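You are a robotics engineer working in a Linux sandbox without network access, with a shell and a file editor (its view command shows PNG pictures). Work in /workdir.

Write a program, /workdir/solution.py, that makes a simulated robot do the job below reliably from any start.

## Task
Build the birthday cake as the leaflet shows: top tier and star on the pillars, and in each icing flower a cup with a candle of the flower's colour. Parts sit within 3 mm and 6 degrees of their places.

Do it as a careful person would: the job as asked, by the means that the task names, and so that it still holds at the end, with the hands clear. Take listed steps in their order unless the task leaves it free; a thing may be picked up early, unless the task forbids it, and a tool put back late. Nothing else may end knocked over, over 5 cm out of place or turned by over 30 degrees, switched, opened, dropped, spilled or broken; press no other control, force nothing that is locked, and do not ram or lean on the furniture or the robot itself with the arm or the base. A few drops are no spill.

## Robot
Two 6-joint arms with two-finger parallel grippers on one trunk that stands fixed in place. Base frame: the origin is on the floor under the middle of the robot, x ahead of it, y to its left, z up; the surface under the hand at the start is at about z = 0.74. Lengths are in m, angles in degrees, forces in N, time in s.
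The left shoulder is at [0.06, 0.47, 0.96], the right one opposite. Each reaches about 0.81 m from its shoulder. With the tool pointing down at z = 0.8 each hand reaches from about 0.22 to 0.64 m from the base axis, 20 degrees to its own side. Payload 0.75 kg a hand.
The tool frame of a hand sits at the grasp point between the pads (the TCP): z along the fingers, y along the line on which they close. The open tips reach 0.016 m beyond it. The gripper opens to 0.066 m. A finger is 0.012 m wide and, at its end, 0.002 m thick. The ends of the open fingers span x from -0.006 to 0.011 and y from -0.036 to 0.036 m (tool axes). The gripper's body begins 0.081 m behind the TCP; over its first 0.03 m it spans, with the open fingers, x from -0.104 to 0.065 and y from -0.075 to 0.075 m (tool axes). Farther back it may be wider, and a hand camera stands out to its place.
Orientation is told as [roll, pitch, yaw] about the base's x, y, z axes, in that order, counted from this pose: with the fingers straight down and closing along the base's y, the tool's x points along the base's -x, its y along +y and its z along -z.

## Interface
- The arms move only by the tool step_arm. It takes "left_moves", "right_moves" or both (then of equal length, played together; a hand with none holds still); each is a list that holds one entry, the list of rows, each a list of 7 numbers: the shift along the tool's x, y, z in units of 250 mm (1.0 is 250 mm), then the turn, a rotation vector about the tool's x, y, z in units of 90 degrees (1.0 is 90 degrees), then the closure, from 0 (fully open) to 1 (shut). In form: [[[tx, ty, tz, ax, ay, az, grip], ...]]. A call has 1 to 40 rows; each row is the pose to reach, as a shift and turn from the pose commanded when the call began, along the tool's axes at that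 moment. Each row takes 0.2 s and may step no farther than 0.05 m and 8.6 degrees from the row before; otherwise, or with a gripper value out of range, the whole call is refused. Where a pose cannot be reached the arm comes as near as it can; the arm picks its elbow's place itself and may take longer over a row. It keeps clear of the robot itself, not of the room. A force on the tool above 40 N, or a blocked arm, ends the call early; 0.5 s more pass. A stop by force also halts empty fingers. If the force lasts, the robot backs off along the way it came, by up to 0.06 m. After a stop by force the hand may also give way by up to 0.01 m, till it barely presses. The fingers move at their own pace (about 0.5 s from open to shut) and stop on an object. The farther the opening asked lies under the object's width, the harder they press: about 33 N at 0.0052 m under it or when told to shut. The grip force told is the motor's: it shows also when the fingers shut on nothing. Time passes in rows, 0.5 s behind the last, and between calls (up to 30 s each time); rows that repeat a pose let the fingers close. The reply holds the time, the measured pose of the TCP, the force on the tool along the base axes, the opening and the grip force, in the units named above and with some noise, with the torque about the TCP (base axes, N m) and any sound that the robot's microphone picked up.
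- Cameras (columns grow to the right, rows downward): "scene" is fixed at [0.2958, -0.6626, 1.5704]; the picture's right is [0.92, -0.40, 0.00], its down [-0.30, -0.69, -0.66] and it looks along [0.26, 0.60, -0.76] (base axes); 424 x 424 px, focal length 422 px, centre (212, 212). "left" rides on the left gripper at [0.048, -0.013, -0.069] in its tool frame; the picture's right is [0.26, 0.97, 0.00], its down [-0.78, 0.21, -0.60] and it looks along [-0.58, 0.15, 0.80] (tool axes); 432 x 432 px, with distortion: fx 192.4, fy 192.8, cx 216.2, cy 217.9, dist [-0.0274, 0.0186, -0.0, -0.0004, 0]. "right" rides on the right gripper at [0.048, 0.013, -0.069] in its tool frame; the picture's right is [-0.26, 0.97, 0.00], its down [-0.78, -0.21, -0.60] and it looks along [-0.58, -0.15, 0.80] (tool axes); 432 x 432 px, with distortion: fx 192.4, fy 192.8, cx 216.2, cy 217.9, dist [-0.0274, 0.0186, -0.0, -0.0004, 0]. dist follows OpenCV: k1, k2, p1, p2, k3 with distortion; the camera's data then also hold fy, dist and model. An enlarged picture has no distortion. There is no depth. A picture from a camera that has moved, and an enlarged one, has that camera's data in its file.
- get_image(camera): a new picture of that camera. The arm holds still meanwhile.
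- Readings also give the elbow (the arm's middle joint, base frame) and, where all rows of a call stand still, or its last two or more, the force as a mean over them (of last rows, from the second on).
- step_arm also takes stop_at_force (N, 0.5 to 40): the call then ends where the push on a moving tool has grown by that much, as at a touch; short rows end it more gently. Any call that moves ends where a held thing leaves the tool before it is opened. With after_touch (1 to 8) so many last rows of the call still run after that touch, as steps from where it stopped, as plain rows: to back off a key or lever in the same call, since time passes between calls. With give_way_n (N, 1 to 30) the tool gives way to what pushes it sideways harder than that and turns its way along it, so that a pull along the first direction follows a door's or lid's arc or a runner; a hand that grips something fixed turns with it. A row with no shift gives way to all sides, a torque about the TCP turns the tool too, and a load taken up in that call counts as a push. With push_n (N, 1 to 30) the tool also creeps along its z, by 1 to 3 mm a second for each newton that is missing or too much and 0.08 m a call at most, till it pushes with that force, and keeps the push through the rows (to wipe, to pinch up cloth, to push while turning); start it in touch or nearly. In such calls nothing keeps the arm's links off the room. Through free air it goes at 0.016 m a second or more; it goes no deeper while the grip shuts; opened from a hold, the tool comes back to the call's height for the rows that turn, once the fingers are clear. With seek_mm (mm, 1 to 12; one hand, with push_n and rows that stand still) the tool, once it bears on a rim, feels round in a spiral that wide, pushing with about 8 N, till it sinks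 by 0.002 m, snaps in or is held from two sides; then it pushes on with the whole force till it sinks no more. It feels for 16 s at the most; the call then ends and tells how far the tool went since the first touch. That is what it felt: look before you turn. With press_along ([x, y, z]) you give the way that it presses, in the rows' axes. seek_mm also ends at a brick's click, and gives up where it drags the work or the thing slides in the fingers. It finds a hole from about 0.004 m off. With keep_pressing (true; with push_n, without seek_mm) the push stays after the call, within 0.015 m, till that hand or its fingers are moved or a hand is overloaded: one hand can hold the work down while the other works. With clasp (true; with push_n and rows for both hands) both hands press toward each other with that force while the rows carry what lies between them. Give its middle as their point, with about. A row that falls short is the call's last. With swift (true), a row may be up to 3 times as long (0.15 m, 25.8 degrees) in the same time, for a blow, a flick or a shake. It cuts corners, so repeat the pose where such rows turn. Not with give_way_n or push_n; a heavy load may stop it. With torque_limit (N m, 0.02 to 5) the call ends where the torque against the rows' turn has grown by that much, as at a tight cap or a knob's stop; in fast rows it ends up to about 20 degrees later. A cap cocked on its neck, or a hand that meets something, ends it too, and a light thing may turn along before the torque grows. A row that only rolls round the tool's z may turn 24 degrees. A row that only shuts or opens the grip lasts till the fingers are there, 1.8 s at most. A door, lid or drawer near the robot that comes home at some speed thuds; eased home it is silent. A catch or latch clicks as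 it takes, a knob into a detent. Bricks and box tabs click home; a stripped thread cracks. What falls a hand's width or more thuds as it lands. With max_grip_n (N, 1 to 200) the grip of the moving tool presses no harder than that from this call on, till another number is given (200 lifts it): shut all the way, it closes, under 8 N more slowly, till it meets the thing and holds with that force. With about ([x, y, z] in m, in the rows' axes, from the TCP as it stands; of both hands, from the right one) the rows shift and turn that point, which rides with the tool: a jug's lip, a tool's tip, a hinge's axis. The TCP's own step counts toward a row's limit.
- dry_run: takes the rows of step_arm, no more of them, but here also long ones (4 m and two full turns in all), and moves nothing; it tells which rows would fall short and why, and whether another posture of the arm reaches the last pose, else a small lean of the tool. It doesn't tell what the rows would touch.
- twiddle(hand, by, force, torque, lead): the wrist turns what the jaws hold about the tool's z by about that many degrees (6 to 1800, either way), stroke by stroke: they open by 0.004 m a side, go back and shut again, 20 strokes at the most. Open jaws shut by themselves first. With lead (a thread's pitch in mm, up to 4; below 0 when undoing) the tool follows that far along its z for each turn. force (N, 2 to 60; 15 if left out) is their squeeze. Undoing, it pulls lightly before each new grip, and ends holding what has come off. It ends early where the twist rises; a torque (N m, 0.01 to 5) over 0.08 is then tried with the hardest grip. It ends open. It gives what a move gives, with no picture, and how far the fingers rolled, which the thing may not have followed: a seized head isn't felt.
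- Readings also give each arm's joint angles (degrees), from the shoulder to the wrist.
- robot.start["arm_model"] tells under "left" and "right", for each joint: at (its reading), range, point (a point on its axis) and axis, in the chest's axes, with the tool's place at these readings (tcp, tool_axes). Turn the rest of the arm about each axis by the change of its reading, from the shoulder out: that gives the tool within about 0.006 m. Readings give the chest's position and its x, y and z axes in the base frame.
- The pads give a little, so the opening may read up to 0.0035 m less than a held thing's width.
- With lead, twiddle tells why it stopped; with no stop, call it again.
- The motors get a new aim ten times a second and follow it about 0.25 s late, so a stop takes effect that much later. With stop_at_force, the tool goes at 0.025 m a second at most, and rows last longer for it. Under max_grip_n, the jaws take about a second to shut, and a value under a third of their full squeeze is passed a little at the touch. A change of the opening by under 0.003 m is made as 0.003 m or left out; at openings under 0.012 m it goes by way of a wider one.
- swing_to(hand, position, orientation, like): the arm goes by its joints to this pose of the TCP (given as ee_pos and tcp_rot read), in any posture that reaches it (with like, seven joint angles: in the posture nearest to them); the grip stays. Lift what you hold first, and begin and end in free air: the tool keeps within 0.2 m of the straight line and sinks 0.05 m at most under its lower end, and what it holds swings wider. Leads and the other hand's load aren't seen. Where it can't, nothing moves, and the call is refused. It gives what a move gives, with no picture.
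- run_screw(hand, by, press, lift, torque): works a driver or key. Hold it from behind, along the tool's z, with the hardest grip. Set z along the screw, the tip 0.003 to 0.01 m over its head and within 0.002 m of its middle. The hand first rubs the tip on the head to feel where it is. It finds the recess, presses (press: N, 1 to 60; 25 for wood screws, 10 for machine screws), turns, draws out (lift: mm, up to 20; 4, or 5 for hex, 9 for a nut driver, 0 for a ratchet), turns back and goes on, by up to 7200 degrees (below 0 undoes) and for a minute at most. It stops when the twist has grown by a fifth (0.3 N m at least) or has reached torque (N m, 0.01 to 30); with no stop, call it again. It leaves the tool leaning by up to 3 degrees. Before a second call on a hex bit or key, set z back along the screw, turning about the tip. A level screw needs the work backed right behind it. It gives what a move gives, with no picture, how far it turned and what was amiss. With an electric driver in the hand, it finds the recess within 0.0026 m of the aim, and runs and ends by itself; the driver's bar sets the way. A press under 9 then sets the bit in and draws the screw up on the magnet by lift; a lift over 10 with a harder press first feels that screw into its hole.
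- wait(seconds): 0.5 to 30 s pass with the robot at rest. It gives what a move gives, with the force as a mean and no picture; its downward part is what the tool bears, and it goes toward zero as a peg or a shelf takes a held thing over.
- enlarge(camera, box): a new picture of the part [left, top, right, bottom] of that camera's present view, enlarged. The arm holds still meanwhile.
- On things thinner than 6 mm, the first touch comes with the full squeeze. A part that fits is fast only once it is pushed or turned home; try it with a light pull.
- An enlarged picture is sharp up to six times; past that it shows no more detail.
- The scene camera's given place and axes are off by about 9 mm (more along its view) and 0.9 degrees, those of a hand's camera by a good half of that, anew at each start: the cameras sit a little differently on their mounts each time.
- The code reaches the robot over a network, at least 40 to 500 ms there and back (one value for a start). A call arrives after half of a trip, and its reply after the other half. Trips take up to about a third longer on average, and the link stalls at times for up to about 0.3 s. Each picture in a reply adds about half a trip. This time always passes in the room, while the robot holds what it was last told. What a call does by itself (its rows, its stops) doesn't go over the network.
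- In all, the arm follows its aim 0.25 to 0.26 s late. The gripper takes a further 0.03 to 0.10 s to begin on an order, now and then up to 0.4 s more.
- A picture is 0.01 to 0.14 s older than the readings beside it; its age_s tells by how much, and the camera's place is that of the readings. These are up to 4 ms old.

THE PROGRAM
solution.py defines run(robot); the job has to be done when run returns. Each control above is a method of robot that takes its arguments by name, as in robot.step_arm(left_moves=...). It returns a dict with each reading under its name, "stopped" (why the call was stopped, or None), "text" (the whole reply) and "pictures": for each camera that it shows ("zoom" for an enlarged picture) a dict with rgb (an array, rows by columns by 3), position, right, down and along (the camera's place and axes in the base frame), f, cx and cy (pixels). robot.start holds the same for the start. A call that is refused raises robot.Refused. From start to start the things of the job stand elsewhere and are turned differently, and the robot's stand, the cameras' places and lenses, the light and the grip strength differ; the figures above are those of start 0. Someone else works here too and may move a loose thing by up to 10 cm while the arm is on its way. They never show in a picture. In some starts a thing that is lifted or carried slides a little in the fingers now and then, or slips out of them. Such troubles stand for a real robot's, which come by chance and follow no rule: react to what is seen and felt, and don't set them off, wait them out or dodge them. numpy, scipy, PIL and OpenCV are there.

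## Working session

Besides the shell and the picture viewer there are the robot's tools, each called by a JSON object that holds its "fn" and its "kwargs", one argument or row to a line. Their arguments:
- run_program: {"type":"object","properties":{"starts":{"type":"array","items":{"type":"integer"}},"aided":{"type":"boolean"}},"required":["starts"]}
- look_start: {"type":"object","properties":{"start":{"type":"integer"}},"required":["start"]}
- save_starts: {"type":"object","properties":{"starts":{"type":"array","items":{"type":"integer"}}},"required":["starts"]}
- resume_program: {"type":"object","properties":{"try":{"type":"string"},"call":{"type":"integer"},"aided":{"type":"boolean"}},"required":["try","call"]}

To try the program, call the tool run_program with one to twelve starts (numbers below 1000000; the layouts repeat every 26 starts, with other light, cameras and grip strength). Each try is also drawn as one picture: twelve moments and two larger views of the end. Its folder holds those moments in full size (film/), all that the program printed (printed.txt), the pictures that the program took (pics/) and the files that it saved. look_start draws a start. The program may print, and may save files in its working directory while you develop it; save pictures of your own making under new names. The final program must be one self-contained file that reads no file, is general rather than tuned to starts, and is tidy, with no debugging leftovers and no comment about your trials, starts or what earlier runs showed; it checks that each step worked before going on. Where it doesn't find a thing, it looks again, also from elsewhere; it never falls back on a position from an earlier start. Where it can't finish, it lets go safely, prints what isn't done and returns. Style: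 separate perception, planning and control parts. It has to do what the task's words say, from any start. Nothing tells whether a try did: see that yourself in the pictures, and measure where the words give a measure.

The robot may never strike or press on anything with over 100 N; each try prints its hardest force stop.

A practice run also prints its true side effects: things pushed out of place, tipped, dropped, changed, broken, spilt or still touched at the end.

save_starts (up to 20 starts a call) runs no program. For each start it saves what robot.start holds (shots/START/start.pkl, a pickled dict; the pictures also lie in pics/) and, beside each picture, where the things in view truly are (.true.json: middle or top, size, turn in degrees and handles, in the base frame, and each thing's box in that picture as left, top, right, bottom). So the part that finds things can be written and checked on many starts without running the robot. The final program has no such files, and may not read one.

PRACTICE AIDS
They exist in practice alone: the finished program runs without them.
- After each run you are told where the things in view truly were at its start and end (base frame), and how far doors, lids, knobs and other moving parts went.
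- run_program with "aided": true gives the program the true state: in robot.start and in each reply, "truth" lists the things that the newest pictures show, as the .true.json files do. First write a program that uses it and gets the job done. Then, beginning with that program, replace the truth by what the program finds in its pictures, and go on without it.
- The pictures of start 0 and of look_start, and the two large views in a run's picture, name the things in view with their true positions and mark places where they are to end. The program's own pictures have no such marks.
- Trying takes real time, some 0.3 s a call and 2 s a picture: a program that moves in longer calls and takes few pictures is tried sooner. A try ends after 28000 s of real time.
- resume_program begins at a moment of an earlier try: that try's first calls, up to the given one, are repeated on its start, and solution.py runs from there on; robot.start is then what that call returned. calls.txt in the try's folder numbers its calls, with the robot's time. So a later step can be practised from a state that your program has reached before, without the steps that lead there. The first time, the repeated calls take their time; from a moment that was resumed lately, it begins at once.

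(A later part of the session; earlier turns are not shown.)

```bash
cd /workdir; ls; wc -l src/*.py dev/*; cat src/a_geometry.py
```

```text
dev
mont.py
pics
runs
shots
solution.py
src
start0
     197 src/a_geometry.py
     310 src/b_models.py
     210 src/c_fitting.py
     222 src/d_finding.py
     152 src/f_planning.py
     199 src/g_control.py
      77 src/h_job.py
       2 dev/build.sh
   12351 dev/caketop.npy
      34 dev/cal1.py
      38 dev/cal2.py
      45 dev/cal3.py
      46 dev/cal4.py
       9 dev/common.py
      14 dev/e1.py
      36 dev/e2.py
      38 dev/e3.py
      29 dev/e4.py
      10 dev/e5.py
      16 dev/e6.py
      15 dev/e7.py
      41 dev/feas.py
      24 dev/gripview.py
      78 dev/kin.py
      27 dev/lg.py
      39 dev/lib.py
     778 dev/obs5.pkl
      25 dev/partview.py
      40 dev/shim.py
     122 dev/sight6.pkl
      16 dev/t1.py
      44 dev/t2.py
      22 dev/t3.py
      14 dev/t4.py
       7 dev/truth.py
      12 dev/x1.py
   15339 total
"""Builds the birthday cake of the leaflet with two arms and their hand cameras.

Sections: geometry, models of the things, perception, planning, control, the job.
Lengths are in metres and angles in radians; a pose is a 4 x 4 matrix.
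"""
import itertools

import cv2
import numpy as np
from scipy.optimize import least_squares
from scipy.spatial.transform import Rotation

MM = 1e-3
DEG = np.pi / 180
X, Y, Z = np.eye(3)
HANDS = ("left", "right")


class Trouble(Exception):
    """A step did not work; the caller may try it another way."""


# ======================================================================================
# Geometry
# ======================================================================================

def make_pose(rotation=np.eye(3), position=(0.0, 0.0, 0.0)):
    rotation, position = np.asarray(rotation), np.asarray(position)
    pose = np.zeros(np.broadcast_shapes(rotation.shape[:-2], position.shape[:-1]) + (4, 4))
    pose[..., :3, :3], pose[..., :3, 3], pose[..., 3, 3] = rotation, position, 1.0
    return pose


def shift(offset):
    return make_pose(position=offset)


def turn(axis, angle):
    """The pose turned by an angle (or by each of many) about a unit axis."""
    angle = np.asarray(angle, float)[..., None, None]
    cross = np.cross(np.eye(3), axis)
    return make_pose(np.eye(3) + np.sin(angle) * cross + (1 - np.cos(angle)) * (cross @ cross))


def twist(six):
    """The pose given by a shift and a rotation vector."""
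    return make_pose(Rotation.from_rotvec(six[..., 3:]).as_matrix(), six[..., :3])


def inverse(pose):
    back = np.swapaxes(pose[..., :3, :3], -1, -2)
    return make_pose(back, -(back @ pose[..., :3, 3:])[..., 0])


def apply(pose, points):
    """Points of a pose's frame in the outer frame; many poses give one set each."""
    points = np.asarray(points, float)
    if points.ndim == 1:
        return pose[..., :3, :3] @ points + pose[..., :3, 3]
    return points @ np.swapaxes(pose[..., :3, :3], -1, -2) + pose[..., None, :3, 3]


def difference(pose, base):
    """Shift and rotation vector, in the outer axes, that lead from base to pose."""
    spin = pose[..., :3, :3] @ np.swapaxes(base[..., :3, :3], -1, -2)
    return np.concatenate([pose[..., :3, 3] - base[..., :3, 3],
                           Rotation.from_matrix(spin).as_rotvec()], -1)


def nudged(pose, six, pivot=None):
    """The pose shifted, and turned about a pivot (its origin if none), in the outer axes."""
    pivot = pose[:3, 3] if pivot is None else pivot
    return shift(pivot) @ twist(np.asarray(six, float)) @ shift(-pivot) @ pose


def planar(x, y, z, yaw):
    return shift(np.stack(np.broadcast_arrays(x, y, z), -1)) @ turn(Z, yaw)


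def yaw_of(pose):
    return np.arctan2(pose[..., 1, 0], pose[..., 0, 0])


def bearing(vector):
    return np.arctan2(vector[..., 1], vector[..., 0])


def wrap(angle, period=2 * np.pi):
    return (angle + period / 2) % period - period / 2


def length(vector):
    return np.linalg.norm(vector, axis=-1)


def unit(vector):
    return vector / np.maximum(length(vector), 1e-12)[..., None]


def lean_of(pose):
    """Angle between a pose's z axis and the vertical."""
    return np.arccos(np.clip(pose[..., 2, 2], -1, 1))


def combinations(*ranges):
    """Every combination of the given values, as one flat array for each."""
    return [a.ravel() for a in np.meshgrid(*ranges, indexing="ij")]


TOOL_DOWN = make_pose(np.diag([-1.0, 1.0, -1.0]))


def tool_attitude(heading, tilt, spin=0.0):
    """The tool pointing down, tilted towards a heading, then spun about its own axis."""
    return turn(Z, heading) @ turn(Y, -np.asarray(tilt)) @ TOOL_DOWN @ turn(Z, spin)


class Kinematics:
    """One arm: its nominal chain, and the errors by which the true arm differs from it."""

    UPPER_ARM = np.array([0.05955, 0.0, 0.3])
    FOREARM, WRIST_TO_TCP = 0.3, 0.1998
    LOW = np.array([-170, -95, 20, -150, 12, -170]) * DEG
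    HIGH = np.array([170, 66, 170, 150, 122, 170]) * DEG
    # Expected size of the errors: joint offsets, pose of the arm's base, pose of the camera.
    SPREAD = np.r_[[2 * DEG] * 6, [3 * MM] * 3, [0.4 * DEG] * 3, [3.5 * MM] * 3, [0.5 * DEG] * 3]

    def __init__(self, hand):
        side = 1 if hand == "left" else -1
        self.signs = np.array([-side, 1, 1, -side, 1, -side])
        self.shoulder = np.array([0.06, 0.47 * side, 0.96])
        axes = [[0.2555 * side, -0.7756, -0.5773], [0.9668, 0.2048 * side, 0.1527 * side],
                [0.0, -0.5971, 0.8021]]
        self.mount = make_pose(Rotation.from_matrix(axes).as_matrix(),
                               [0.0478, -0.0127 * side, -0.0694])
        self.errors = np.zeros(18)

    def links(self, q):
        """Nominal elbow point, wrist point and tool pose at joint readings q."""
        q = np.moveaxis(np.asarray(q), -1, 0)
        elbow = shift(self.shoulder) @ turn(Z, q[0]) @ turn(Y, q[1]) @ shift(self.UPPER_ARM)
        wrist = elbow @ turn(Y, q[2]) @ shift(self.FOREARM * Z)
        tool = wrist @ turn(Z, q[3]) @ turn(Y, q[4]) @ turn(Z, q[5]) @ shift(self.WRIST_TO_TCP * Z)
        return elbow[..., :3, 3], wrist[..., :3, 3], tool

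    def nominal(self, q):
        return self.links(q)[2]

    def nominal_joints(self, tool):
        """Joint readings for nominal tool poses; NaN beyond the arm's length."""
        wrist = apply(tool, -self.WRIST_TO_TCP * Z) - self.shoulder
        upper, offset = length(self.UPPER_ARM), np.arctan2(self.UPPER_ARM[0], self.UPPER_ARM[2])
        cosine = (length(wrist) ** 2 - upper ** 2 - self.FOREARM ** 2) / (2 * upper * self.FOREARM)
        bend = np.arccos(np.where(np.abs(cosine) <= 1, cosine, np.nan))
        pitch = (np.arctan2(length(wrist[..., :2]), wrist[..., 2])
                 - np.arctan2(self.FOREARM * np.sin(bend), upper + self.FOREARM * np.cos(bend)))
        rest = turn(Y, -pitch - bend) @ turn(Z, -bearing(wrist)) @ tool
        return np.stack([bearing(wrist), pitch - offset, bend + offset, bearing(rest[..., :3, 2]),
                         lean_of(rest), np.arctan2(rest[..., 2, 1], -rest[..., 2, 0])], -1)

    def base(self):
        return shift(self.shoulder) @ twist(self.errors[6:12]) @ shift(-self.shoulder)

    def tool(self, q):
        """True tool pose at joint readings q."""
        return self.base() @ self.nominal(q + self.errors[:6])

    def eye(self):
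        """True pose of the camera in the tool frame."""
        return self.mount @ twist(self.errors[12:])

    def joints(self, tool):
        """Joint readings that give true tool poses; NaN outside the working ranges."""
        q = self.nominal_joints(inverse(self.base()) @ tool) - self.errors[:6]
        return np.where(self.allows(q)[..., None], q, np.nan)

    def allows(self, q):
        housing_at_forearm = (q[..., 4] > 98 * DEG) & (np.abs(q[..., 5]) > 105 * DEG)
        return ((q >= self.LOW) & (q <= self.HIGH)).all(-1) & ~housing_at_forearm

    def friction(self, q):
        """Middle and half width of the band in which each joint rests beside its aim."""
        elbow, wrist, _ = self.links(q)
        outward = apply(turn(Z, q[..., 0]), X)
        weight = ((7.4 * (elbow - self.shoulder) + 12.3 * (wrist - self.shoulder)) * outward).sum(-1)
        per_weight = np.multiply.outer(weight, [0, 1, 0, 0, 0, 0])
        return ((np.array([0, 0.17, 0.28, 0, 0.03, 0]) + 0.17 * per_weight) * DEG,
                (np.array([0.15, 0.33, 0.55, 0.2, 0.3, 0.25]) + 0.12 * per_weight) * DEG)

    def read(self, angles, tool):
        """Joints from a reading: the told angles, sharpened by the told pose of the tool."""
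        q = np.radians(np.array(angles)[[0, 1, 3, 4, 5, 6]]) * self.signs
        around = self.nominal(q + np.vstack([np.zeros(6), np.eye(6) * 1e-5]))
        scale = np.repeat([1 / 0.08e-3, 1 / 0.6e-3], 3)
        system = np.vstack([(difference(around[1:], around[0]) / 1e-5 * scale).T, np.eye(6) / 0.6e-3])
        wanted = np.r_[difference(tool, around[0]) * scale, np.zeros(6)]
        return q + np.linalg.lstsq(system, wanted, rcond=None)[0]
```

```bash
cd /workdir; cat src/b_models.py
```

```text
# ======================================================================================
# Models of the things (dimensions are written in millimetres)
# ======================================================================================

TABLE_Z, BOARD_TOP, CAKE_TOP = 0.74, 0.76, 0.822
FOIL_RADIUS, FOIL_TOP = 0.105, 0.752
FLOWER_COLOURS = ("pink", "blue", "yellow") * 2
FLOWERS = apply(turn(Z, np.arange(6) * 60 * DEG), 66 * MM * X)
PILLAR_HOLES = np.array([[26, 26, 0], [-26, 26, 0], [-26, -26, 0], [26, -26, 0]]) * MM


class Section:
    """Signed distance to a plane polygon, from a table."""

    def __init__(self, polygon):
        self.cell = max(0.1 * MM, np.ptp(polygon, axis=0).max() / 700)
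        self.low, self.high = polygon.min(0) - 15 * MM, polygon.max(0) + 15 * MM
        mask = np.zeros(((self.high - self.low) / self.cell).astype(int)[::-1] + 2, np.uint8)
        cv2.fillPoly(mask, [np.rint((polygon - self.low) / self.cell).astype(np.int32)], 1)
        outside, inside = (cv2.distanceTransform(m, cv2.DIST_L2, 5) for m in (1 - mask, mask))
        self.table = (outside - np.maximum(inside - 1, 0)) * self.cell

    def __call__(self, a, b):
        a_in, b_in = np.clip(a, self.low[0], self.high[0]), np.clip(b, self.low[1], self.high[1])
        cells = [((v - low) / self.cell + 0.5).astype(int) for v, low in zip((a_in, b_in), self.low)]
        return self.table[cells[1], cells[0]] + np.hypot(a - a_in, b - b_in)


def sampled(curve, spacing):
    """Evenly spaced points of a polyline, with its direction at each."""
    run = np.r_[0, np.cumsum(length(np.diff(curve, axis=0)))]
    count = max(1, int(round(run[-1] / spacing)))
    at = (np.arange(count) + 0.5) * run[-1] / count
    piece = np.searchsorted(run, at) - 1
    along = unit(curve[piece + 1] - curve[piece])
    return curve[piece] + along * (at - run[piece])[:, None], along


def circle(radius, centre=(0.0, 0.0, 0.0)):
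    return apply(turn(Z, np.linspace(0, 2 * np.pi, 73)), radius * X) + centre


def rosette(lobes, distance, radius, phase=0.0):
    """Closed outline of a ring of overlapping discs."""
    angle = np.linspace(0, 2 * np.pi, lobes * 12 + 1)
    off = wrap(angle, 2 * np.pi / lobes)
    reach = distance * np.cos(off) + np.sqrt(radius ** 2 - (distance * np.sin(off)) ** 2)
    return apply(turn(Z, angle + phase), X) * reach[:, None]


class Lathe:
    """A solid of revolution about z. Profile rows: radius, height, and 1 where an edge shows."""

    def __init__(self, profile):
        self.profile = np.array(profile, float)[:, :2] * MM
        self.curves = [circle(r, z * Z) for (r, z), row in zip(self.profile, profile) if row[2]]
        self.section = Section(np.vstack([self.profile, self.profile[::-1] * [-1, 1]]))
        self.corners = np.vstack([circle(r, z * Z)[::3] for r, z in self.profile])

    def distance(self, points):
        return self.section(np.hypot(points[..., 0], points[..., 1]), points[..., 2])

    def outlines(self, eye):
        """The lines along which the curved faces turn away from an eye."""
        lines = []
        for (r0, z0), (r1, z1) in zip(self.profile, self.profile[1:]):
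            if z1 - z0 > 1.5 * MM:
                cosine = (r0 + (r1 - r0) * (eye[2] - z0) / (z1 - z0)) / (length(eye[:2]) + 1e-9)
                if abs(cosine) < 0.9:
                    for angle in bearing(eye) + np.arccos(cosine) * np.array([-1, 1]):
                        out = np.array([np.cos(angle), np.sin(angle), 0])
                        lines.append(np.array([r0 * out + z0 * Z, r1 * out + z1 * Z]))
        return lines


class Prism:
    """A polygon in the xy plane of a frame, drawn out along its z from low to high."""

    def __init__(self, polygon, low, high, frame=np.eye(4)):
        polygon, self.low, self.high = np.array(polygon, float) * MM, low * MM, high * MM
        self.section, self.inward = Section(polygon), inverse(frame)
        ring = np.c_[np.vstack([polygon, polygon[:1]]), np.zeros(len(polygon) + 1)]
        faces = [apply(frame, ring + z * Z) for z in (self.low, self.high)]
        self.curves = faces + ([np.array(p) for p in zip(*faces)][1:] if len(polygon) < 12 else [])
        self.corners = np.vstack(faces)

    def distance(self, points):
        p = apply(self.inward, points)
        across = self.section(p[..., 0], p[..., 1])
        along = np.maximum(self.low - p[..., 2], p[..., 2] - self.high)
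        return (np.hypot(np.maximum(across, 0), np.maximum(along, 0))
                + np.minimum(np.maximum(across, along), 0))

    def outlines(self, eye):
        return []


class Shape:
    """Solids that make up a thing, and the curves that show on it as edges in a picture."""

    def __init__(self, solids, spacing, marks=(), marks_only=False):
        self.solids, self.spacing, self.marks_only = solids, spacing * MM, marks_only
        curves = list(marks) + [c for s in solids for c in s.curves if not marks_only]
        self.fixed_edges = [sampled(c, self.spacing) for c in curves]
        self.corners = np.vstack([s.corners for s in solids])
        self.centre = (self.corners.min(0) + self.corners.max(0)) / 2
        self.radius = length(self.corners - self.centre).max()

    def distance(self, points):
        return np.min([s.distance(points) for s in self.solids], axis=0)

    def edges(self, eye):
        """Points on the edges and their directions, for an eye given in the shape's frame."""
        lines = [] if self.marks_only else [l for s in self.solids for l in s.outlines(eye)]
        edges = self.fixed_edges + [sampled(l, self.spacing / 1.5) for l in lines]
        return np.vstack([e[0] for e in edges]), np.vstack([e[1] for e in edges])


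UPRIGHT = turn(X, np.pi / 2)    # a prism's polygon in the xz plane

# A part's origin is the point of its axis that comes to lie on the surface that bears it.
CAKE = Shape(
    [Lathe([(0, -82, 0), (105, -82, 0), (105, -70, 0), (92, -70, 0), (92, -35, 0), (87, -33, 0),
            (87, 4, 0), (81, 4, 0), (79, 0, 0), (0, 0, 0)])], 2.0,
    [rosette(6, 7.4 * MM, 5.5 * MM) + f for f in FLOWERS] + [circle(2.3 * MM, f) for f in FLOWERS]
    + [circle(4.2 * MM, h) for h in PILLAR_HOLES], marks_only=True)
PILLAR = Shape([Lathe([
    (0, -35, 0), (1.5, -35, 0), (3.8, -29, 0), (3.8, 0, 0), (10, 0, 1), (10, 3, 1), (7, 6, 1),
    (7, 45, 0), (9, 48, 1), (9, 51, 1), (3.5, 51, 1), (3.5, 54.5, 0), (2, 58, 1), (0, 58, 0)])], 1.5)
CUP = Shape([Lathe([
    (0, -15, 0), (0.7, -15, 0), (2, -10, 0), (2, 0, 0), (7, 0, 1), (7, 12, 0), (8, 14, 0), (8, 15, 1),
    (6, 15, 1), (3.4, 11, 1), (3.4, 2, 0), (0, 2, 0)])], 1.0)
CANDLE = Shape([Lathe([
    (0, 0, 0), (3, 0, 1), (3, 51, 0), (1, 55, 1), (0.5, 55, 0), (0.5, 60, 0), (0, 60, 0)])], 1.2)
PLATE = Shape(
    [Prism(rosette(16, 37, 12)[:-1, :2], 0, 4),
     Lathe([(0, 4, 0), (6, 4, 1), (6, 25, 0), (4, 29, 1), (0, 29, 0)])], 2.0,
    [circle(4.5 * MM, h + 4 * MM * Z) for h in PILLAR_HOLES])
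TIER = Shape([Lathe([
    (0, 0, 0), (29, 0, 1), (29, 4, 1), (29, 16, 1), (29, 45, 1), (2.5, 45, 1), (2.5, 30, 0), (0, 30, 0)])], 2.0)
STAR = Shape(
    [Prism([(r * np.sin(k * np.pi / 5), 27.5 + r * np.cos(k * np.pi / 5))
            for k, r in enumerate([20, 8.7] * 5)], -2.5, 2.5, UPRIGHT),
     Lathe([(0, -15, 0), (1, -15, 0), (2, -11, 0), (2, 19, 0), (0, 19, 0)])], 1.2)
BOARD = Shape([Prism([(-110, -140), (110, -140), (110, 140), (-110, 140)], -20, 0)], 5.0)
LEAFLET = Shape([Prism([(-96.5, 0), (96.5, 0), (0, 265)], -210, 210, UPRIGHT)], 8.0)


class Finger:
    """A tapered finger in the tool frame, with its pad in the plane y = 0 and its back at +y."""

    HEIGHTS = np.array([-71, -45, -30, -20, 0, 16]) * MM
    X_LOW = np.array([-23, -27, -20, -15.5, -6.5, 0]) * MM
    X_HIGH = np.array([23, 29, 21, 18.5, 12.5, 8.5]) * MM
    THICKNESS = np.array([32, 28, 22, 17.5, 8, 2]) * MM
    curves = ()

    def __init__(self):
        heights = np.r_[16:-9:-3, -13:-72:-5] * MM
        self.corners = np.array([
            [x, y, z] for z, low, high, thickness in zip(heights, *self.limits(heights))
            for x in np.linspace(low, high, 4 if z > -0.02 else 7) for y in (0, thickness)])

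    def limits(self, z):
        return [np.interp(z, self.HEIGHTS, v) for v in (self.X_LOW, self.X_HIGH, self.THICKNESS)]

    def distance(self, points):
        x, y, z = np.moveaxis(points, -1, 0)
        low, high, thickness = self.limits(z)
        return np.max([low - x, x - high, -y, y - thickness,
                       z - self.HEIGHTS[-1], self.HEIGHTS[0] - z], axis=0)


class Box:
    curves = ()

    def __init__(self, *spans):
        self.low, self.high = np.array(spans, float).T * MM
        rulers = [np.linspace(a, b, min(12, int((b - a) / 0.016) + 2)) for a, b in zip(self.low, self.high)]
        points = np.stack(combinations(*rulers), -1)
        self.corners = points[self.distance(points) > -1e-6]

    def distance(self, points):
        beyond = np.maximum(self.low - points, points - self.high)
        return length(np.maximum(beyond, 0)) + np.minimum(beyond.max(-1), 0)


FINGER = Shape([Finger()], 1.0)
PALM = Shape([Box((-23, 23), (-76, 76), (-97, -71)), Box((23, 66), (-26, 26), (-93, -66)),
              Box((-40, 13), (-62, 62), (-132, -97)), Box((-105, -50), (-32, 32), (-137, -95)),
              Box((-38, 38), (-38, 38), (-230, -132))], 1.0)
LINK = Shape([Box((-45, 45), (-45, 45), (-30, 330))], 1.0)
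STAND = Shape([Box((-300, 170), (-640, 640), (780, 838)), Box((-10, 130), (400, 540), (838, 1000)),
               Box((-10, 130), (-540, -400), (838, 1000))], 1.0)
TABLE = Shape([Box((100, 1500), (-1200, 1200), (440, 740))], 1.0)
MIRROR = np.diag([1.0, -1.0, 1.0, 1.0])


class Thing:
    """Something in the room: a shape at a pose."""

    def __init__(self, name, shape, pose):
        self.name, self.shape, self.pose = name, shape, pose

    @property
    def centre(self):
        return apply(self.pose, self.shape.centre)


def clearance(things, points, limit=0.03):
    """Distance from each point to the nearest of the things, up to a limit; negative inside."""
    flat = points.reshape(-1, 3)
    nearest = np.full(len(flat), limit)
    low, high = flat.min(0, initial=np.inf) - limit, flat.max(0, initial=-np.inf) + limit
    for thing in things:
        centre, radius = thing.centre, thing.shape.radius
        if (centre + radius < low).any() or (centre - radius > high).any():
            continue
        near = np.flatnonzero(np.abs(flat[:, 2] - centre[2]) < radius + limit)
        near = near[np.abs(flat[near, 1] - centre[1]) < radius + limit]
        near = near[np.abs(flat[near, 0] - centre[0]) < radius + limit]
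        if len(near):
            local = apply(np.linalg.inv(thing.pose), flat[near])
            nearest[near] = np.minimum(nearest[near], thing.shape.distance(local))
    return nearest.reshape(points.shape[:-1])


def resting(height, lean=0):
    """A part's pose over the point of a surface on which it rests."""
    return shift(height * MM * Z) @ turn(Y, lean * DEG)


class Kind:
    """A sort of part: its shape and look, how it is held, and how it rests."""

    def __init__(self, shape, count, width, holds, depth, look, in_hole=None, stances=(),
                 symmetry=0, squeeze=200):
        self.shape, self.count, self.width, self.squeeze = shape, count, width * MM, squeeze
        self.holds = np.array(holds) * MM    # rows: height on the part, reach along the fingers
        self.depth = depth * MM              # how far it is in when it sits
        self.look = look                     # its colour, and points that show it
        self.in_hole, self.stances = in_hole, stances    # in a board's hole; on a flat surface
        self.symmetry = symmetry             # equal turns about its axis; 0 for a round part


def on_axis(*heights):
    return np.outer(heights, Z) * MM


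KINDS = {
    "pillar": Kind(PILLAR, 4, 14, [(22, 9), (28, 9)], 35, ("white speck", on_axis(3, 25, 48, 51)),
                   resting(18), [resting(10, 91)]),
    "cup": Kind(CUP, 6, 14, [(8, 12), (9, 13.5)], 15, ("white speck", on_axis(3, 8, 13)),
                resting(0), [resting(7, 86), resting(15, 180)]),
    "plate": Kind(PLATE, 1, 12, [(16, 9)], 7, ("white", circle(24 * MM, 4 * MM * Z)[:-1:9]),
                  None, [resting(0)], symmetry=4),
    "tier": Kind(TIER, 1, 58, [(30, 4)], 25, ("mint", circle(18 * MM, 45 * MM * Z)[:-1:9]),
                 None, [resting(0)], squeeze=4),
    "star": Kind(STAR, 1, 5, [(27, 8)], 15, ("gold speck", on_axis(22, 27, 33)),
                 resting(-2), [shift(2.5 * MM * Z) @ UPRIGHT], symmetry=2),
    "candle": Kind(CANDLE, 2, 6, [(36, 9), (42, 9)], 13, ("{} speck", on_axis(22, 29, 36, 43, 49)),
                   resting(-17), [resting(3, 90)]),
}


class Part(Thing):
    def __init__(self, name, pose, colour=None):
        super().__init__(name, KINDS[name].shape, pose)
        self.kind, self.colour = KINDS[name], colour


class Place:
    """Where a part belongs, in the cake's frame."""

    def __init__(self, name, position, colour=None):
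        self.name, self.kind, self.colour = name, KINDS[name], colour
        self.local, self.part = shift(position), None

    def __str__(self):
        return f"{self.colour} {self.name}" if self.colour else self.name


class World:
    """What is known of the table: the cake with its places, the fixtures and the loose parts."""

    def __init__(self):
        self.cake = Thing("cake", CAKE, None)
        self.table = Thing("table", TABLE, np.eye(4))
        self.fixtures = [Thing("stand", STAND, np.eye(4))]
        self.loose = []
        candles = [Place("candle", f + 2 * MM * Z, c) for f, c in zip(FLOWERS, FLOWER_COLOURS)]
        self.steps = [    # the leaflet's steps, in its order
            [Place("pillar", hole) for hole in PILLAR_HOLES], [Place("cup", f) for f in FLOWERS],
            [Place("plate", 51 * MM * Z)], [Place("tier", 55 * MM * Z)], [Place("star", 100 * MM * Z)],
            *([p for p in candles if p.colour == colour] for colour in FLOWER_COLOURS[:3])]
        self.places = [place for step in self.steps for place in step]

    def move_cake(self, pose):
        for part in self.seated():
            part.pose = pose @ inverse(self.cake.pose) @ part.pose
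        self.cake.pose = pose

    def seated(self):
        return [place.part for place in self.places if place.part]

    def things(self):
        cake = [] if self.cake.pose is None else [self.cake]
        return self.fixtures + cake + self.seated() + self.loose
```

```bash
cd /workdir; cat src/c_fitting.py
```

```text
# ======================================================================================
# Perception: pictures, and fitting models to their edges
# ======================================================================================

class View:
    """A picture, freed of distortion, with the true pose of its camera."""

    def __init__(self, picture, pose, station=None, occluders=()):
        self.pose, self.station, self.occluders = pose, station, list(occluders)
        self.lens = np.array([[picture["f"], 0, picture["cx"] - 0.5],
                              [0, picture.get("fy", picture["f"]), picture["cy"] - 0.5], [0, 0, 1]])
        self.focal, self.rgb = picture["f"], np.ascontiguousarray(picture["rgb"])
        if picture.get("dist") is not None:
            self.rgb = cv2.undistort(self.rgb, self.lens, np.asarray(picture["dist"], float))
        self.size = np.array(self.rgb.shape[1::-1])
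        self.smooth = cv2.GaussianBlur(self.rgb.astype(np.float32), (0, 0), 0.9)

    @property
    def eye(self):
        return self.pose[:3, 3]

    def project(self, points):
        local = (points - self.eye) @ self.pose[:3, :3]
        return local[..., :2] / np.maximum(local[..., 2:], 1e-3) * np.diag(self.lens)[:2] + self.lens[:2, 2]

    def slopes(self, points):
        """Change of the pixel of each point with its position (2 x 3 for each)."""
        local = (points - self.eye) @ self.pose[:3, :3]
        right, down, along = self.pose[:3, :3].T
        depth = np.maximum(local[:, 2:], 1e-3)
        rows = [right - along * local[:, :1] / depth, down - along * local[:, 1:2] / depth]
        return np.stack(rows, 1) * self.focal / depth[:, None]

    def scale(self, point):
        """Pixels to the metre at a point."""
        return self.focal / max((point - self.eye) @ self.pose[:3, 2], 1e-2)

    def contains(self, pixels, margin=2):
        return ((pixels >= margin) & (pixels <= self.size - 1 - margin)).all(-1)

    def lookup(self, image, pixels):
        """Values of an image at pixels (rows x columns x 2); zero outside."""
        pixels = np.clip(pixels, -9, 9999).astype(np.float32)
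        return cv2.remap(image, pixels[..., 0], pixels[..., 1], cv2.INTER_LINEAR)

    def covered_by(self, things):
        """Mask of the pixels within the outlines of things."""
        mask = np.zeros(self.rgb.shape[:2], np.uint8)
        for thing in things:
            points = apply(thing.pose, thing.shape.corners)
            points = points[(points - self.eye) @ self.pose[:3, 2] > 5 * MM]
            if len(points) > 2:
                cv2.fillConvexPoly(mask, cv2.convexHull(self.project(points).astype(np.int32)), 1)
        return cv2.dilate(mask, np.ones((7, 7), np.uint8)) > 0

    def edge_field(self):
        """Thin edges of the picture, each as its strength times (cos, sin) of twice its normal."""
        light = self.smooth.mean(2, keepdims=True) + 12
        gx, gy = (contrast(cv2.Sobel(self.smooth, cv2.CV_32F, dx, 1 - dx, scale=1 / 8), light)
                  for dx in (1, 0))
        doubled = np.dstack([(gx * gx - gy * gy).sum(2), 2 * (gx * gy).sum(2)])
        steepness, normal = np.sqrt(length(doubled)), bearing(doubled) / 2
        step = np.dstack([np.cos(normal), np.sin(normal)])
        grid = np.dstack(np.meshgrid(*map(np.arange, self.size)))
        ahead, behind = (self.lookup(steepness, grid + s * step) for s in (1, -1))
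        crest = (steepness >= ahead) & (steepness > behind)
        return (unit(doubled) * (crest * edge_strength(steepness))[..., None]).astype(np.float32)


def contrast(change, light):
    """A change of colour relative to the light there; hue counts more than brightness."""
    grey = change.mean(-1, keepdims=True)
    return (2.5 * change - 1.9 * grey) / light


def edge_strength(steepness):
    return steepness ** 2 / (steepness ** 2 + 0.03 ** 2)


RAY_STEPS = np.geomspace(0.7 * MM, 0.16, 44)


def visible_edges(thing, view, scenery):
    """Edge points of a thing that a view should show, with their pixels and normals there."""
    points, along = thing.shape.edges(apply(inverse(thing.pose), view.eye))
    points, along = apply(thing.pose, points), along @ thing.pose[:3, :3].T
    pixels = view.project(points)
    keep = view.contains(pixels) & (points[:, 2] > TABLE_Z - 2 * MM)
    points, along, pixels = points[keep], along[keep], pixels[keep]
    steps = np.minimum(RAY_STEPS, 0.8 * length(view.eye - points)[:, None])
    rays = points[:, None] + unit(view.eye - points)[:, None] * steps[..., None]
    keep = clearance([thing], rays, 0.0).min(1) > -0.15 * MM
    others = [t for t in [*scenery, *view.occluders] if t is not thing]
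    keep[keep] = clearance(others, rays[keep], 0.0).min(1) > -0.6 * MM
    points, along, pixels = points[keep], along[keep], pixels[keep]
    slopes = view.slopes(points)
    direction = (slopes @ along[..., None])[..., 0]
    weights = np.clip(length(direction) * length(view.eye - points) / view.focal, 0, 1)
    normals = unit(direction)[:, ::-1] * [1, -1]
    return points, pixels, normals, slopes, weights


def edges_across(view, pixels, normals, reach):
    """Offsets and strengths of the picture's edges along the normal through each pixel."""
    offsets = np.arange(-reach - 2, reach + 3)
    line = pixels[:, None] + normals[:, None] * offsets[:, None]
    side = 1.2 * (normals[:, ::-1] * [1, -1])[:, None]
    colours = sum(view.lookup(view.smooth, line + s * side) for s in (-1, 0, 1)) / 3
    light = cv2.blur(colours.mean(2), (5, 1), borderType=cv2.BORDER_REPLICATE)[:, 1:-1] + 12
    change = length(contrast(colours[:, 2:] - colours[:, :-2], 2.0))
    before, here, after = change[:, :-2], change[:, 1:-1], change[:, 2:]
    crest = (here >= before) & (here > after) & view.contains(line[:, 2:-2], 4)
    fine = (after - before) / np.maximum(2 * (2 * here - before - after), 1e-6)
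    return offsets[2:-2] + fine * crest, crest * edge_strength(here / light[:, 1:-1])


class Guess:
    """A thing whose pose is to be fitted, and how far it may plausibly lie from that pose."""

    def __init__(self, thing, position, angle, axes=np.eye(3), pivot=None):
        self.thing, self.expected = thing, thing.pose.copy()
        self.pivot = thing.shape.centre if pivot is None else apply(inverse(thing.pose), pivot)
        spread = np.r_[np.broadcast_to(position, 3) * MM, np.broadcast_to(angle, 3) * DEG]
        frame = np.kron(np.eye(2), axes)
        self.stiffness = frame @ np.diag(spread ** -2.0) @ frame.T
        self.score, self.seen, self.information = 0.0, 0, np.zeros((6, 6))

    def departure(self):
        at = shift(self.pivot)
        return difference(self.thing.pose @ at, self.expected @ at)


def refine(guesses, views, scenery, tolerance=1.5 * MM, drift=0.05 * DEG):
    """Moves the guessed things until their edges lie on the edges of the pictures.

    The camera of each station may turn by about the drift. A guess then holds the share of
    its visible edge points that were met (score), their number (seen) and what they tell.
    """
    stations = list({view.station: None for view in views})
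    first, size = 6 * len(guesses), 6 * len(guesses) + 3 * len(stations)
    given, turned = [view.pose for view in views], np.zeros((len(stations), 3))
    for width in tolerance * np.array([1.0, 0.6, 0.35, 0.15, 0.0]):
        blocks = []
        for (g, guess), view in itertools.product(enumerate(guesses), views):
            points, pixels, normals, slopes, weights = visible_edges(guess.thing, view, scenery)
            if len(points) < 5:
                continue
            scale = view.scale(points.mean(0))
            finest = max(0.7, 0.15 * MM * scale)
            spread = max(width * scale, finest)
            offsets, strengths = edges_across(view, pixels, normals, int(2.5 * spread) + 2)
            push = (normals[:, None] @ slopes)[:, 0]
            rows = np.zeros((len(points), size))
            pivot = apply(guess.thing.pose, guess.pivot)
            rows[:, 6 * g:6 * g + 6] = np.c_[push, np.cross(points - pivot, push)]
            s = first + 3 * stations.index(view.station)
            rows[:, s:s + 3] = -np.cross(points - view.eye, push)
            blocks.append((g, rows, offsets, strengths, weights, spread, finest))
        prior = np.eye(size) / drift ** 2
        for g, guess in enumerate(guesses):
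            prior[6 * g:6 * g + 6, 6 * g:6 * g + 6] = guess.stiffness
        away = np.concatenate([guess.departure() for guess in guesses] + [turned.ravel()])
        step = np.zeros(size)
        for _ in range(5):
            system, wanted, tally = np.zeros((size, size)), np.zeros(size), np.zeros((len(guesses), 2))
            for g, rows, offsets, strengths, weights, spread, finest in blocks:
                misses = offsets - (rows @ step)[:, None]
                pulls = strengths * np.exp(-0.5 * (misses / spread) ** 2)
                total = pulls.sum(1) + 1e-9
                trust = weights * total / (total + 0.15) / (2 * finest) ** 2
                system += rows.T @ (rows * trust[:, None])
                wanted += rows.T @ (trust * (pulls * offsets).sum(1) / total)
                met = (strengths * (np.abs(misses) < 1.6 * finest)).max(1)
                tally[g] += weights @ np.minimum(met / 0.35, 1), weights.sum()
            step = np.linalg.solve(system + prior, wanted - prior @ away)
        turned += step[first:].reshape(-1, 3)
        for g, guess in enumerate(guesses):
            own = slice(6 * g, 6 * g + 6)
            guess.thing.pose = nudged(guess.thing.pose, step[own], apply(guess.thing.pose, guess.pivot))
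            guess.score, guess.seen = tally[g, 0] / (tally[g, 1] + 5), tally[g, 1]
            guess.information = system[own, own]
        for view, pose in zip(views, given):
            view.pose = nudged(pose, np.r_[0, 0, 0, turned[stations.index(view.station)]])
    for view, pose in zip(views, given):
        view.pose = pose


def best_matches(shape, poses, offsets, views, scenery, blur, count=3):
    """The poses, each shifted by one of the offsets, whose edges best overlay the pictures."""
    fields = []
    for view in views:
        width = max(1.0, blur * view.scale(apply(poses[0], shape.centre)))
        fields.append(cv2.GaussianBlur(view.edge_field(), (0, 0), width) * width * 2.5)
    found = []
    for pose in poses:
        votes, total = np.zeros(len(offsets)), 5.0
        for view, field in zip(views, fields):
            _, pixels, normals, slopes, weights = visible_edges(Thing("", shape, pose), view, scenery)
            some = slice(None, None, 1 + len(pixels) // 130)
            if len(pixels):
                moved = pixels[some, None] + np.swapaxes(slopes[some] @ offsets.T, 1, 2)
                angle = 2 * bearing(normals[some])
                facing = np.c_[np.cos(angle), np.sin(angle)]
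                overlay = np.minimum((view.lookup(field, moved) * facing[:, None]).sum(2), 0.8)
                votes += weights[some] @ overlay * some.step
                total += weights.sum()
        found.append((votes.max() / total, shift(offsets[votes.argmax()]) @ pose))
    return [pose for _, pose in sorted(found, key=lambda f: -f[0])[:count]]
```

```bash
cd /workdir; cat src/d_finding.py
```

```text
# ======================================================================================
# Perception: finding things by their colours, and calibrating the arms on the cake
# ======================================================================================

def ramp(value, low, high):
    return np.clip((value - low) / (high - low), 0, 1)


def likeness(view, colour):
    """How much each pixel looks like a colour, from 0 to 1. A speck also stands out around it."""
    red, green, blue = np.moveaxis(np.log(view.smooth + 6), -1, 0)
    red, blue, lit = red - green, blue - green, ramp(view.smooth.max(2), 30, 55)

    def standing_out(value):
        size = int(np.clip(0.035 * view.focal / (view.eye[2] - TABLE_Z), 9, 99)) | 1
        return cv2.morphologyEx(value, cv2.MORPH_TOPHAT, np.ones((size, size), np.uint8))

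    from_white = np.hypot(red - 0.02, (blue + 0.12) * 0.7)
    looks = {
        "mint": lambda: ramp(-red, 0.0, 0.07) * ramp(blue, -0.5, -0.35) * ramp(-blue, -0.15, -0.05),
        "pink": lambda: ramp(red, 0.25, 0.4) * ramp(blue, -0.25, -0.12),
        "blue": lambda: ramp(blue, 0.05, 0.2) * ramp(-red, 0.05, 0.15),
        "yellow": lambda: ramp(-blue, 0.35, 0.6) * ramp(-red, -0.35, -0.25),
        "white": lambda: ramp(-from_white, -0.15, -0.07),
        "board": lambda: ramp(red + blue, -0.08, 0.06) * ramp(red, -0.05, 0.05),
        "wood": lambda: ramp(-blue, 0.2, 0.32) * ramp(red, 0.05, 0.14),
        "white speck": lambda: ramp(-from_white, -0.2, -0.1) * ramp(standing_out(-from_white), 0.04, 0.12),
        "pink speck": lambda: ramp(standing_out(red), 0.06, 0.22) * ramp(red + 1.5 * blue, 0.1, 0.3),
        "blue speck": lambda: ramp(standing_out(blue - red), 0.08, 0.28) * ramp(blue, -0.08, 0.06),
        "yellow speck": lambda: ramp(standing_out(-blue), 0.12, 0.35) * ramp(-red, -0.5, -0.38),
        "gold speck": lambda: ramp(standing_out(-blue), 0.15, 0.4) * ramp(-blue, 0.55, 0.8),
    }
    return (lit * looks[colour]()).astype(np.float32)


class Mosaic:
    """Colours that several views agree on, in level layers over a part of the table."""

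    def __init__(self, views, low, high, cell=2 * MM, ignored=()):
        self.views, self.low, self.cell = views, np.asarray(low, float)[:2], cell
        self.size = tuple(int(n) for n in (np.asarray(high)[:2] - self.low) / cell + 1)
        self.x, self.y = np.meshgrid(*(a + cell * np.arange(n) for a, n in zip(self.low, self.size)))
        self.clear = [np.float32(~view.covered_by(
            [t for t in view.occluders if t.name == "finger"] + list(ignored))) for view in views]
        self.likeness, self.layers = {}, {}

    def points(self, z):
        return np.dstack([self.x, self.y, np.full_like(self.x, z)])

    def layer(self, colour, z):
        level = int(round(z / self.cell))
        if colour not in self.likeness:
            self.likeness[colour] = [np.dstack([likeness(view, colour) * clear, clear])
                                     for view, clear in zip(self.views, self.clear)]
        if (colour, level) not in self.layers:
            total = np.zeros(self.x.shape + (2,), np.float32)
            for view, image in zip(self.views, self.likeness[colour]):
                plane = np.array([X * self.cell, Y * self.cell, np.r_[self.low, level * self.cell] - view.eye])
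                to_pixels = view.lens @ view.pose[:3, :3].T @ plane.T
                depth = np.float32((to_pixels[2, 0] * (self.x - self.low[0]) + to_pixels[2, 1]
                                    * (self.y - self.low[1])) / self.cell + to_pixels[2, 2])
                weight = (depth > 0.03) * (0.3 / np.maximum(depth, 0.25)) ** 2
                total += weight[..., None] * cv2.warpPerspective(
                    image, to_pixels, self.size, flags=cv2.INTER_LINEAR | cv2.WARP_INVERSE_MAP)
            self.layers[colour, level] = total[..., 0] / (total[..., 1] + 0.15)
        return self.layers[colour, level]

    def votes(self, spots, pose):
        """For a pose over each cell, the weighted sum of what its spots find.

        A spot is a colour, points in the pose's frame, and a weight for their mean.
        """
        votes = np.zeros(self.x.shape, np.float32)
        for colour, points, weight in spots:
            for point in apply(pose, points):
                (x, y), (wide, high) = np.rint(point[:2] / self.cell).astype(int), self.size
                if abs(x) < wide and abs(y) < high:
                    source = self.layer(colour, point[2])[max(y, 0):high + min(y, 0), max(x, 0):wide + min(x, 0)]
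                    votes[max(-y, 0):high - max(y, 0), max(-x, 0):wide - max(x, 0)] += source * (weight / len(points))
        return votes

    def peaks(self, spots, poses, count=1, apart=0.0, allowed=lambda pose: True):
        """The best placings of the poses, as (vote, pose), at least a distance apart."""
        best, which = np.full(self.x.shape, -1.0), np.zeros(self.x.shape, int)
        for index, pose in enumerate(poses):
            votes = cv2.blur(self.votes(spots, pose), (3, 3)) * allowed(pose)
            which[votes > best] = index
            best = np.maximum(best, votes)
        found = []
        for _ in range(count):
            at = np.unravel_index(best.argmax(), best.shape)
            found.append((best[at], shift([self.x[at], self.y[at], 0]) @ poses[which[at]]))
            best[np.hypot(self.x - self.x[at], self.y - self.y[at]) <= apart] = -1
        return found


def cake_by_colour(views, around, spread):
    """The level pose near a point at which the flowers best match the colours, with its vote."""
    mosaic = Mosaic(views, around[:2] - spread - 0.08, around[:2] + spread + 0.08, 3 * MM)
    petals = circle(7 * MM)[:-1:18]
    spots = [(colour, flower + petals, 0.11) for colour, flower in zip(FLOWER_COLOURS, FLOWERS)]
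    spots.append(("mint", apply(turn(Z, 30 * DEG), FLOWERS), 0.34))
    return mosaic.peaks(spots, planar(0, 0, CAKE_TOP, np.arange(0, 180, 6) * DEG))[0]


def frame_of(half_x, half_y, z=0.0):
    """Points round a rectangle."""
    corners = np.array([[1, 1], [-1, 1], [-1, -1], [1, -1], [1, 1]]) * [half_x, half_y]
    return sampled(np.c_[corners, [z] * 5], 0.04)[0]


def settle_on_edges(thing, views, scenery, tolerances):
    """Fits a thing that stands level; returns the share of its edges that was met."""
    guess = Guess(thing, (20, 20, 0.5), (0.1, 0.1, 5))
    for tolerance in tolerances:
        refine([guess], views, scenery, tolerance)
    return guess.score


def find_fixtures(views, cake):
    """The two boards and the leaflet, as far as they show."""
    mosaic = Mosaic(views, (0.1, -0.8), (1.15, 0.8), 5 * MM, [cake])
    spots = [("board", frame_of(0.102, 0.132), 0.7), ("board", frame_of(0.05, 0.07), 0.3),
             ("board", frame_of(0.122, 0.152), -0.5)]
    found = [(vote, Thing("board", BOARD, pose)) for vote, pose in
             mosaic.peaks(spots, planar(0, 0, BOARD_TOP, np.arange(0, 180, 3) * DEG), 2, 0.22)]

    def on_card(across, heights):
        y, z = combinations(across, heights)
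        return np.c_[-0.0965 * (1 - z / 0.265), y, z]

    heights = (0.01, 0.05, 0.1, 0.16)
    spots = [("white", on_card(np.linspace(-0.2, 0.2, 7), heights), 1.0),
             ("white", on_card((-0.222, 0.222), heights), -0.4),
             ("white", on_card(np.linspace(-0.2, 0.2, 7), [0.0]) - 0.012 * X, -0.4)]
    found += [(vote, Thing("leaflet", LEAFLET, pose)) for vote, pose in
              mosaic.peaks(spots, planar(0, 0, TABLE_Z, np.arange(-60, 61, 3) * DEG))]
    things = [thing for vote, thing in found if vote > 0.3]
    return [thing for thing in things if settle_on_edges(thing, views, things + [cake], (8 * MM, 3 * MM)) > 0.25]


def candidates(mosaic, world, name, colour, count):
    """Poses at which the colours suggest a part that is not yet known, the likeliest first."""
    kind = KINDS[name]
    spots = [(kind.look[0].format(colour), kind.look[1] - kind.look[1].mean(0) * [1, 1, 0], 1.0)]
    boards = [thing for thing in world.fixtures if thing.name == "board"]
    on_board = clearance(boards, mosaic.points(BOARD_TOP - 5 * MM)) < 0
    on_cake = np.hypot(mosaic.x - world.cake.pose[0, 3], mosaic.y - world.cake.pose[1, 3]) < 0.085
    surfaces = {BOARD_TOP: on_board, TABLE_Z: ~on_board & ~on_cake, CAKE_TOP: on_cake}
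    poses, places = [], {}
    for z, where in surfaces.items():
        for stance in list(kind.stances) + [kind.in_hole] * (z == BOARD_TOP and kind.in_hole is not None):
            middle = apply(shift(z * Z) @ stance, kind.look[1].mean(0))
            free = where & (clearance(world.things(), mosaic.points(middle[2]), 0.01) > 2 * MM)
            lying = abs(stance[2, 2]) < 0.5
            for yaw in np.arange(0, 180, 15 if name != "cup" else 90) * DEG if lying else [0.0]:
                poses.append(turn(Z, yaw) @ shift(z * Z - middle * [1, 1, 0]) @ stance)
                places[poses[-1].tobytes()] = free
    apart = 0.012 if name == "cup" else 0.03
    return mosaic.peaks(spots, poses, count, apart, lambda pose: places[pose.tobytes()])


def offset_grid(spread, step, axes=(X, Y)):
    ruler = np.arange(-spread, spread + step / 2, step)
    return np.stack(combinations(*[ruler] * len(axes)), -1) @ np.array(axes)


def sight_cake(view, rough):
    """The cake as one picture shows it, with no trust in the camera's pose; None if unclear."""
    poses = rough @ turn(Z, np.array([-3, 0, 3]) * DEG)
    guesses = []
    for pose in best_matches(CAKE, poses, offset_grid(8 * MM, 1.5 * MM), [view], [], 2 * MM, 2):
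        guesses.append(Guess(Thing("cake", CAKE, pose), 20, 5, pivot=pose[:3, 3]))
        for tolerance in (4 * MM, 1.5 * MM):
            refine(guesses[-1:], [view], [], tolerance, drift=1e-6)
    best = max(guesses, key=lambda guess: guess.score)
    return best if best.score > 0.7 and best.seen > 130 else None


class Calibration:
    """Finds the errors of both arms from what their cameras see of the cake."""

    FLOOR = np.diag(np.repeat([0.1 * MM, 0.03 * DEG], 3) ** 2)

    def __init__(self, arms):
        self.arms, self.sightings, self.cakes = arms, [], []

    def add(self, arm, view, guess, moved):
        """Takes in a sighting; one of a cake that has moved counts as one of another cake."""
        if moved:
            self.cakes.append([*guess.thing.pose[:2, 3], yaw_of(guess.thing.pose)])
        doubt = np.linalg.inv(guess.information + guess.stiffness) + self.FLOOR
        self.sightings.append((arm, view.told, inverse(view.pose) @ guess.thing.pose,
                               np.linalg.cholesky(np.linalg.inv(doubt)).T, len(self.cakes) - 1))

    def solve(self):
        """Sets the arms' errors, and returns the cake's latest pose."""
        groups = []
        for arm in self.arms:
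            own = [s[1:] for s in self.sightings if s[0] is arm]
            if own:
                told, seen, weights, which = map(np.array, zip(*own))
                groups.append((arm.kinematics, arm.joints_at(told), seen, weights, which))

        def misfits(values):
            for arm, errors in zip(self.arms, values[:36].reshape(2, 18)):
                arm.kinematics.errors = errors * Kinematics.SPREAD
            x, y, yaw = values[36:].reshape(-1, 3).T
            cakes, out = planar(x, y, CAKE_TOP, yaw), [values[:36]]
            for kinematics, q, seen, weights, which in groups:
                off = difference(kinematics.tool(q) @ kinematics.eye() @ seen, cakes[which])
                off = (weights @ off[..., None])[..., 0]
                out.append((off / (1 + (off ** 2).mean(1, keepdims=True) / 9) ** 0.25).ravel())
            return np.concatenate(out)

        start = np.concatenate([arm.kinematics.errors / Kinematics.SPREAD for arm in self.arms] + self.cakes)
        values = least_squares(misfits, start, x_scale="jac", max_nfev=25).x
        misfits(values)
        self.cakes = list(values[36:].reshape(-1, 3))
        return planar(*self.cakes[-1][:2], CAKE_TOP, self.cakes[-1][2])
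```

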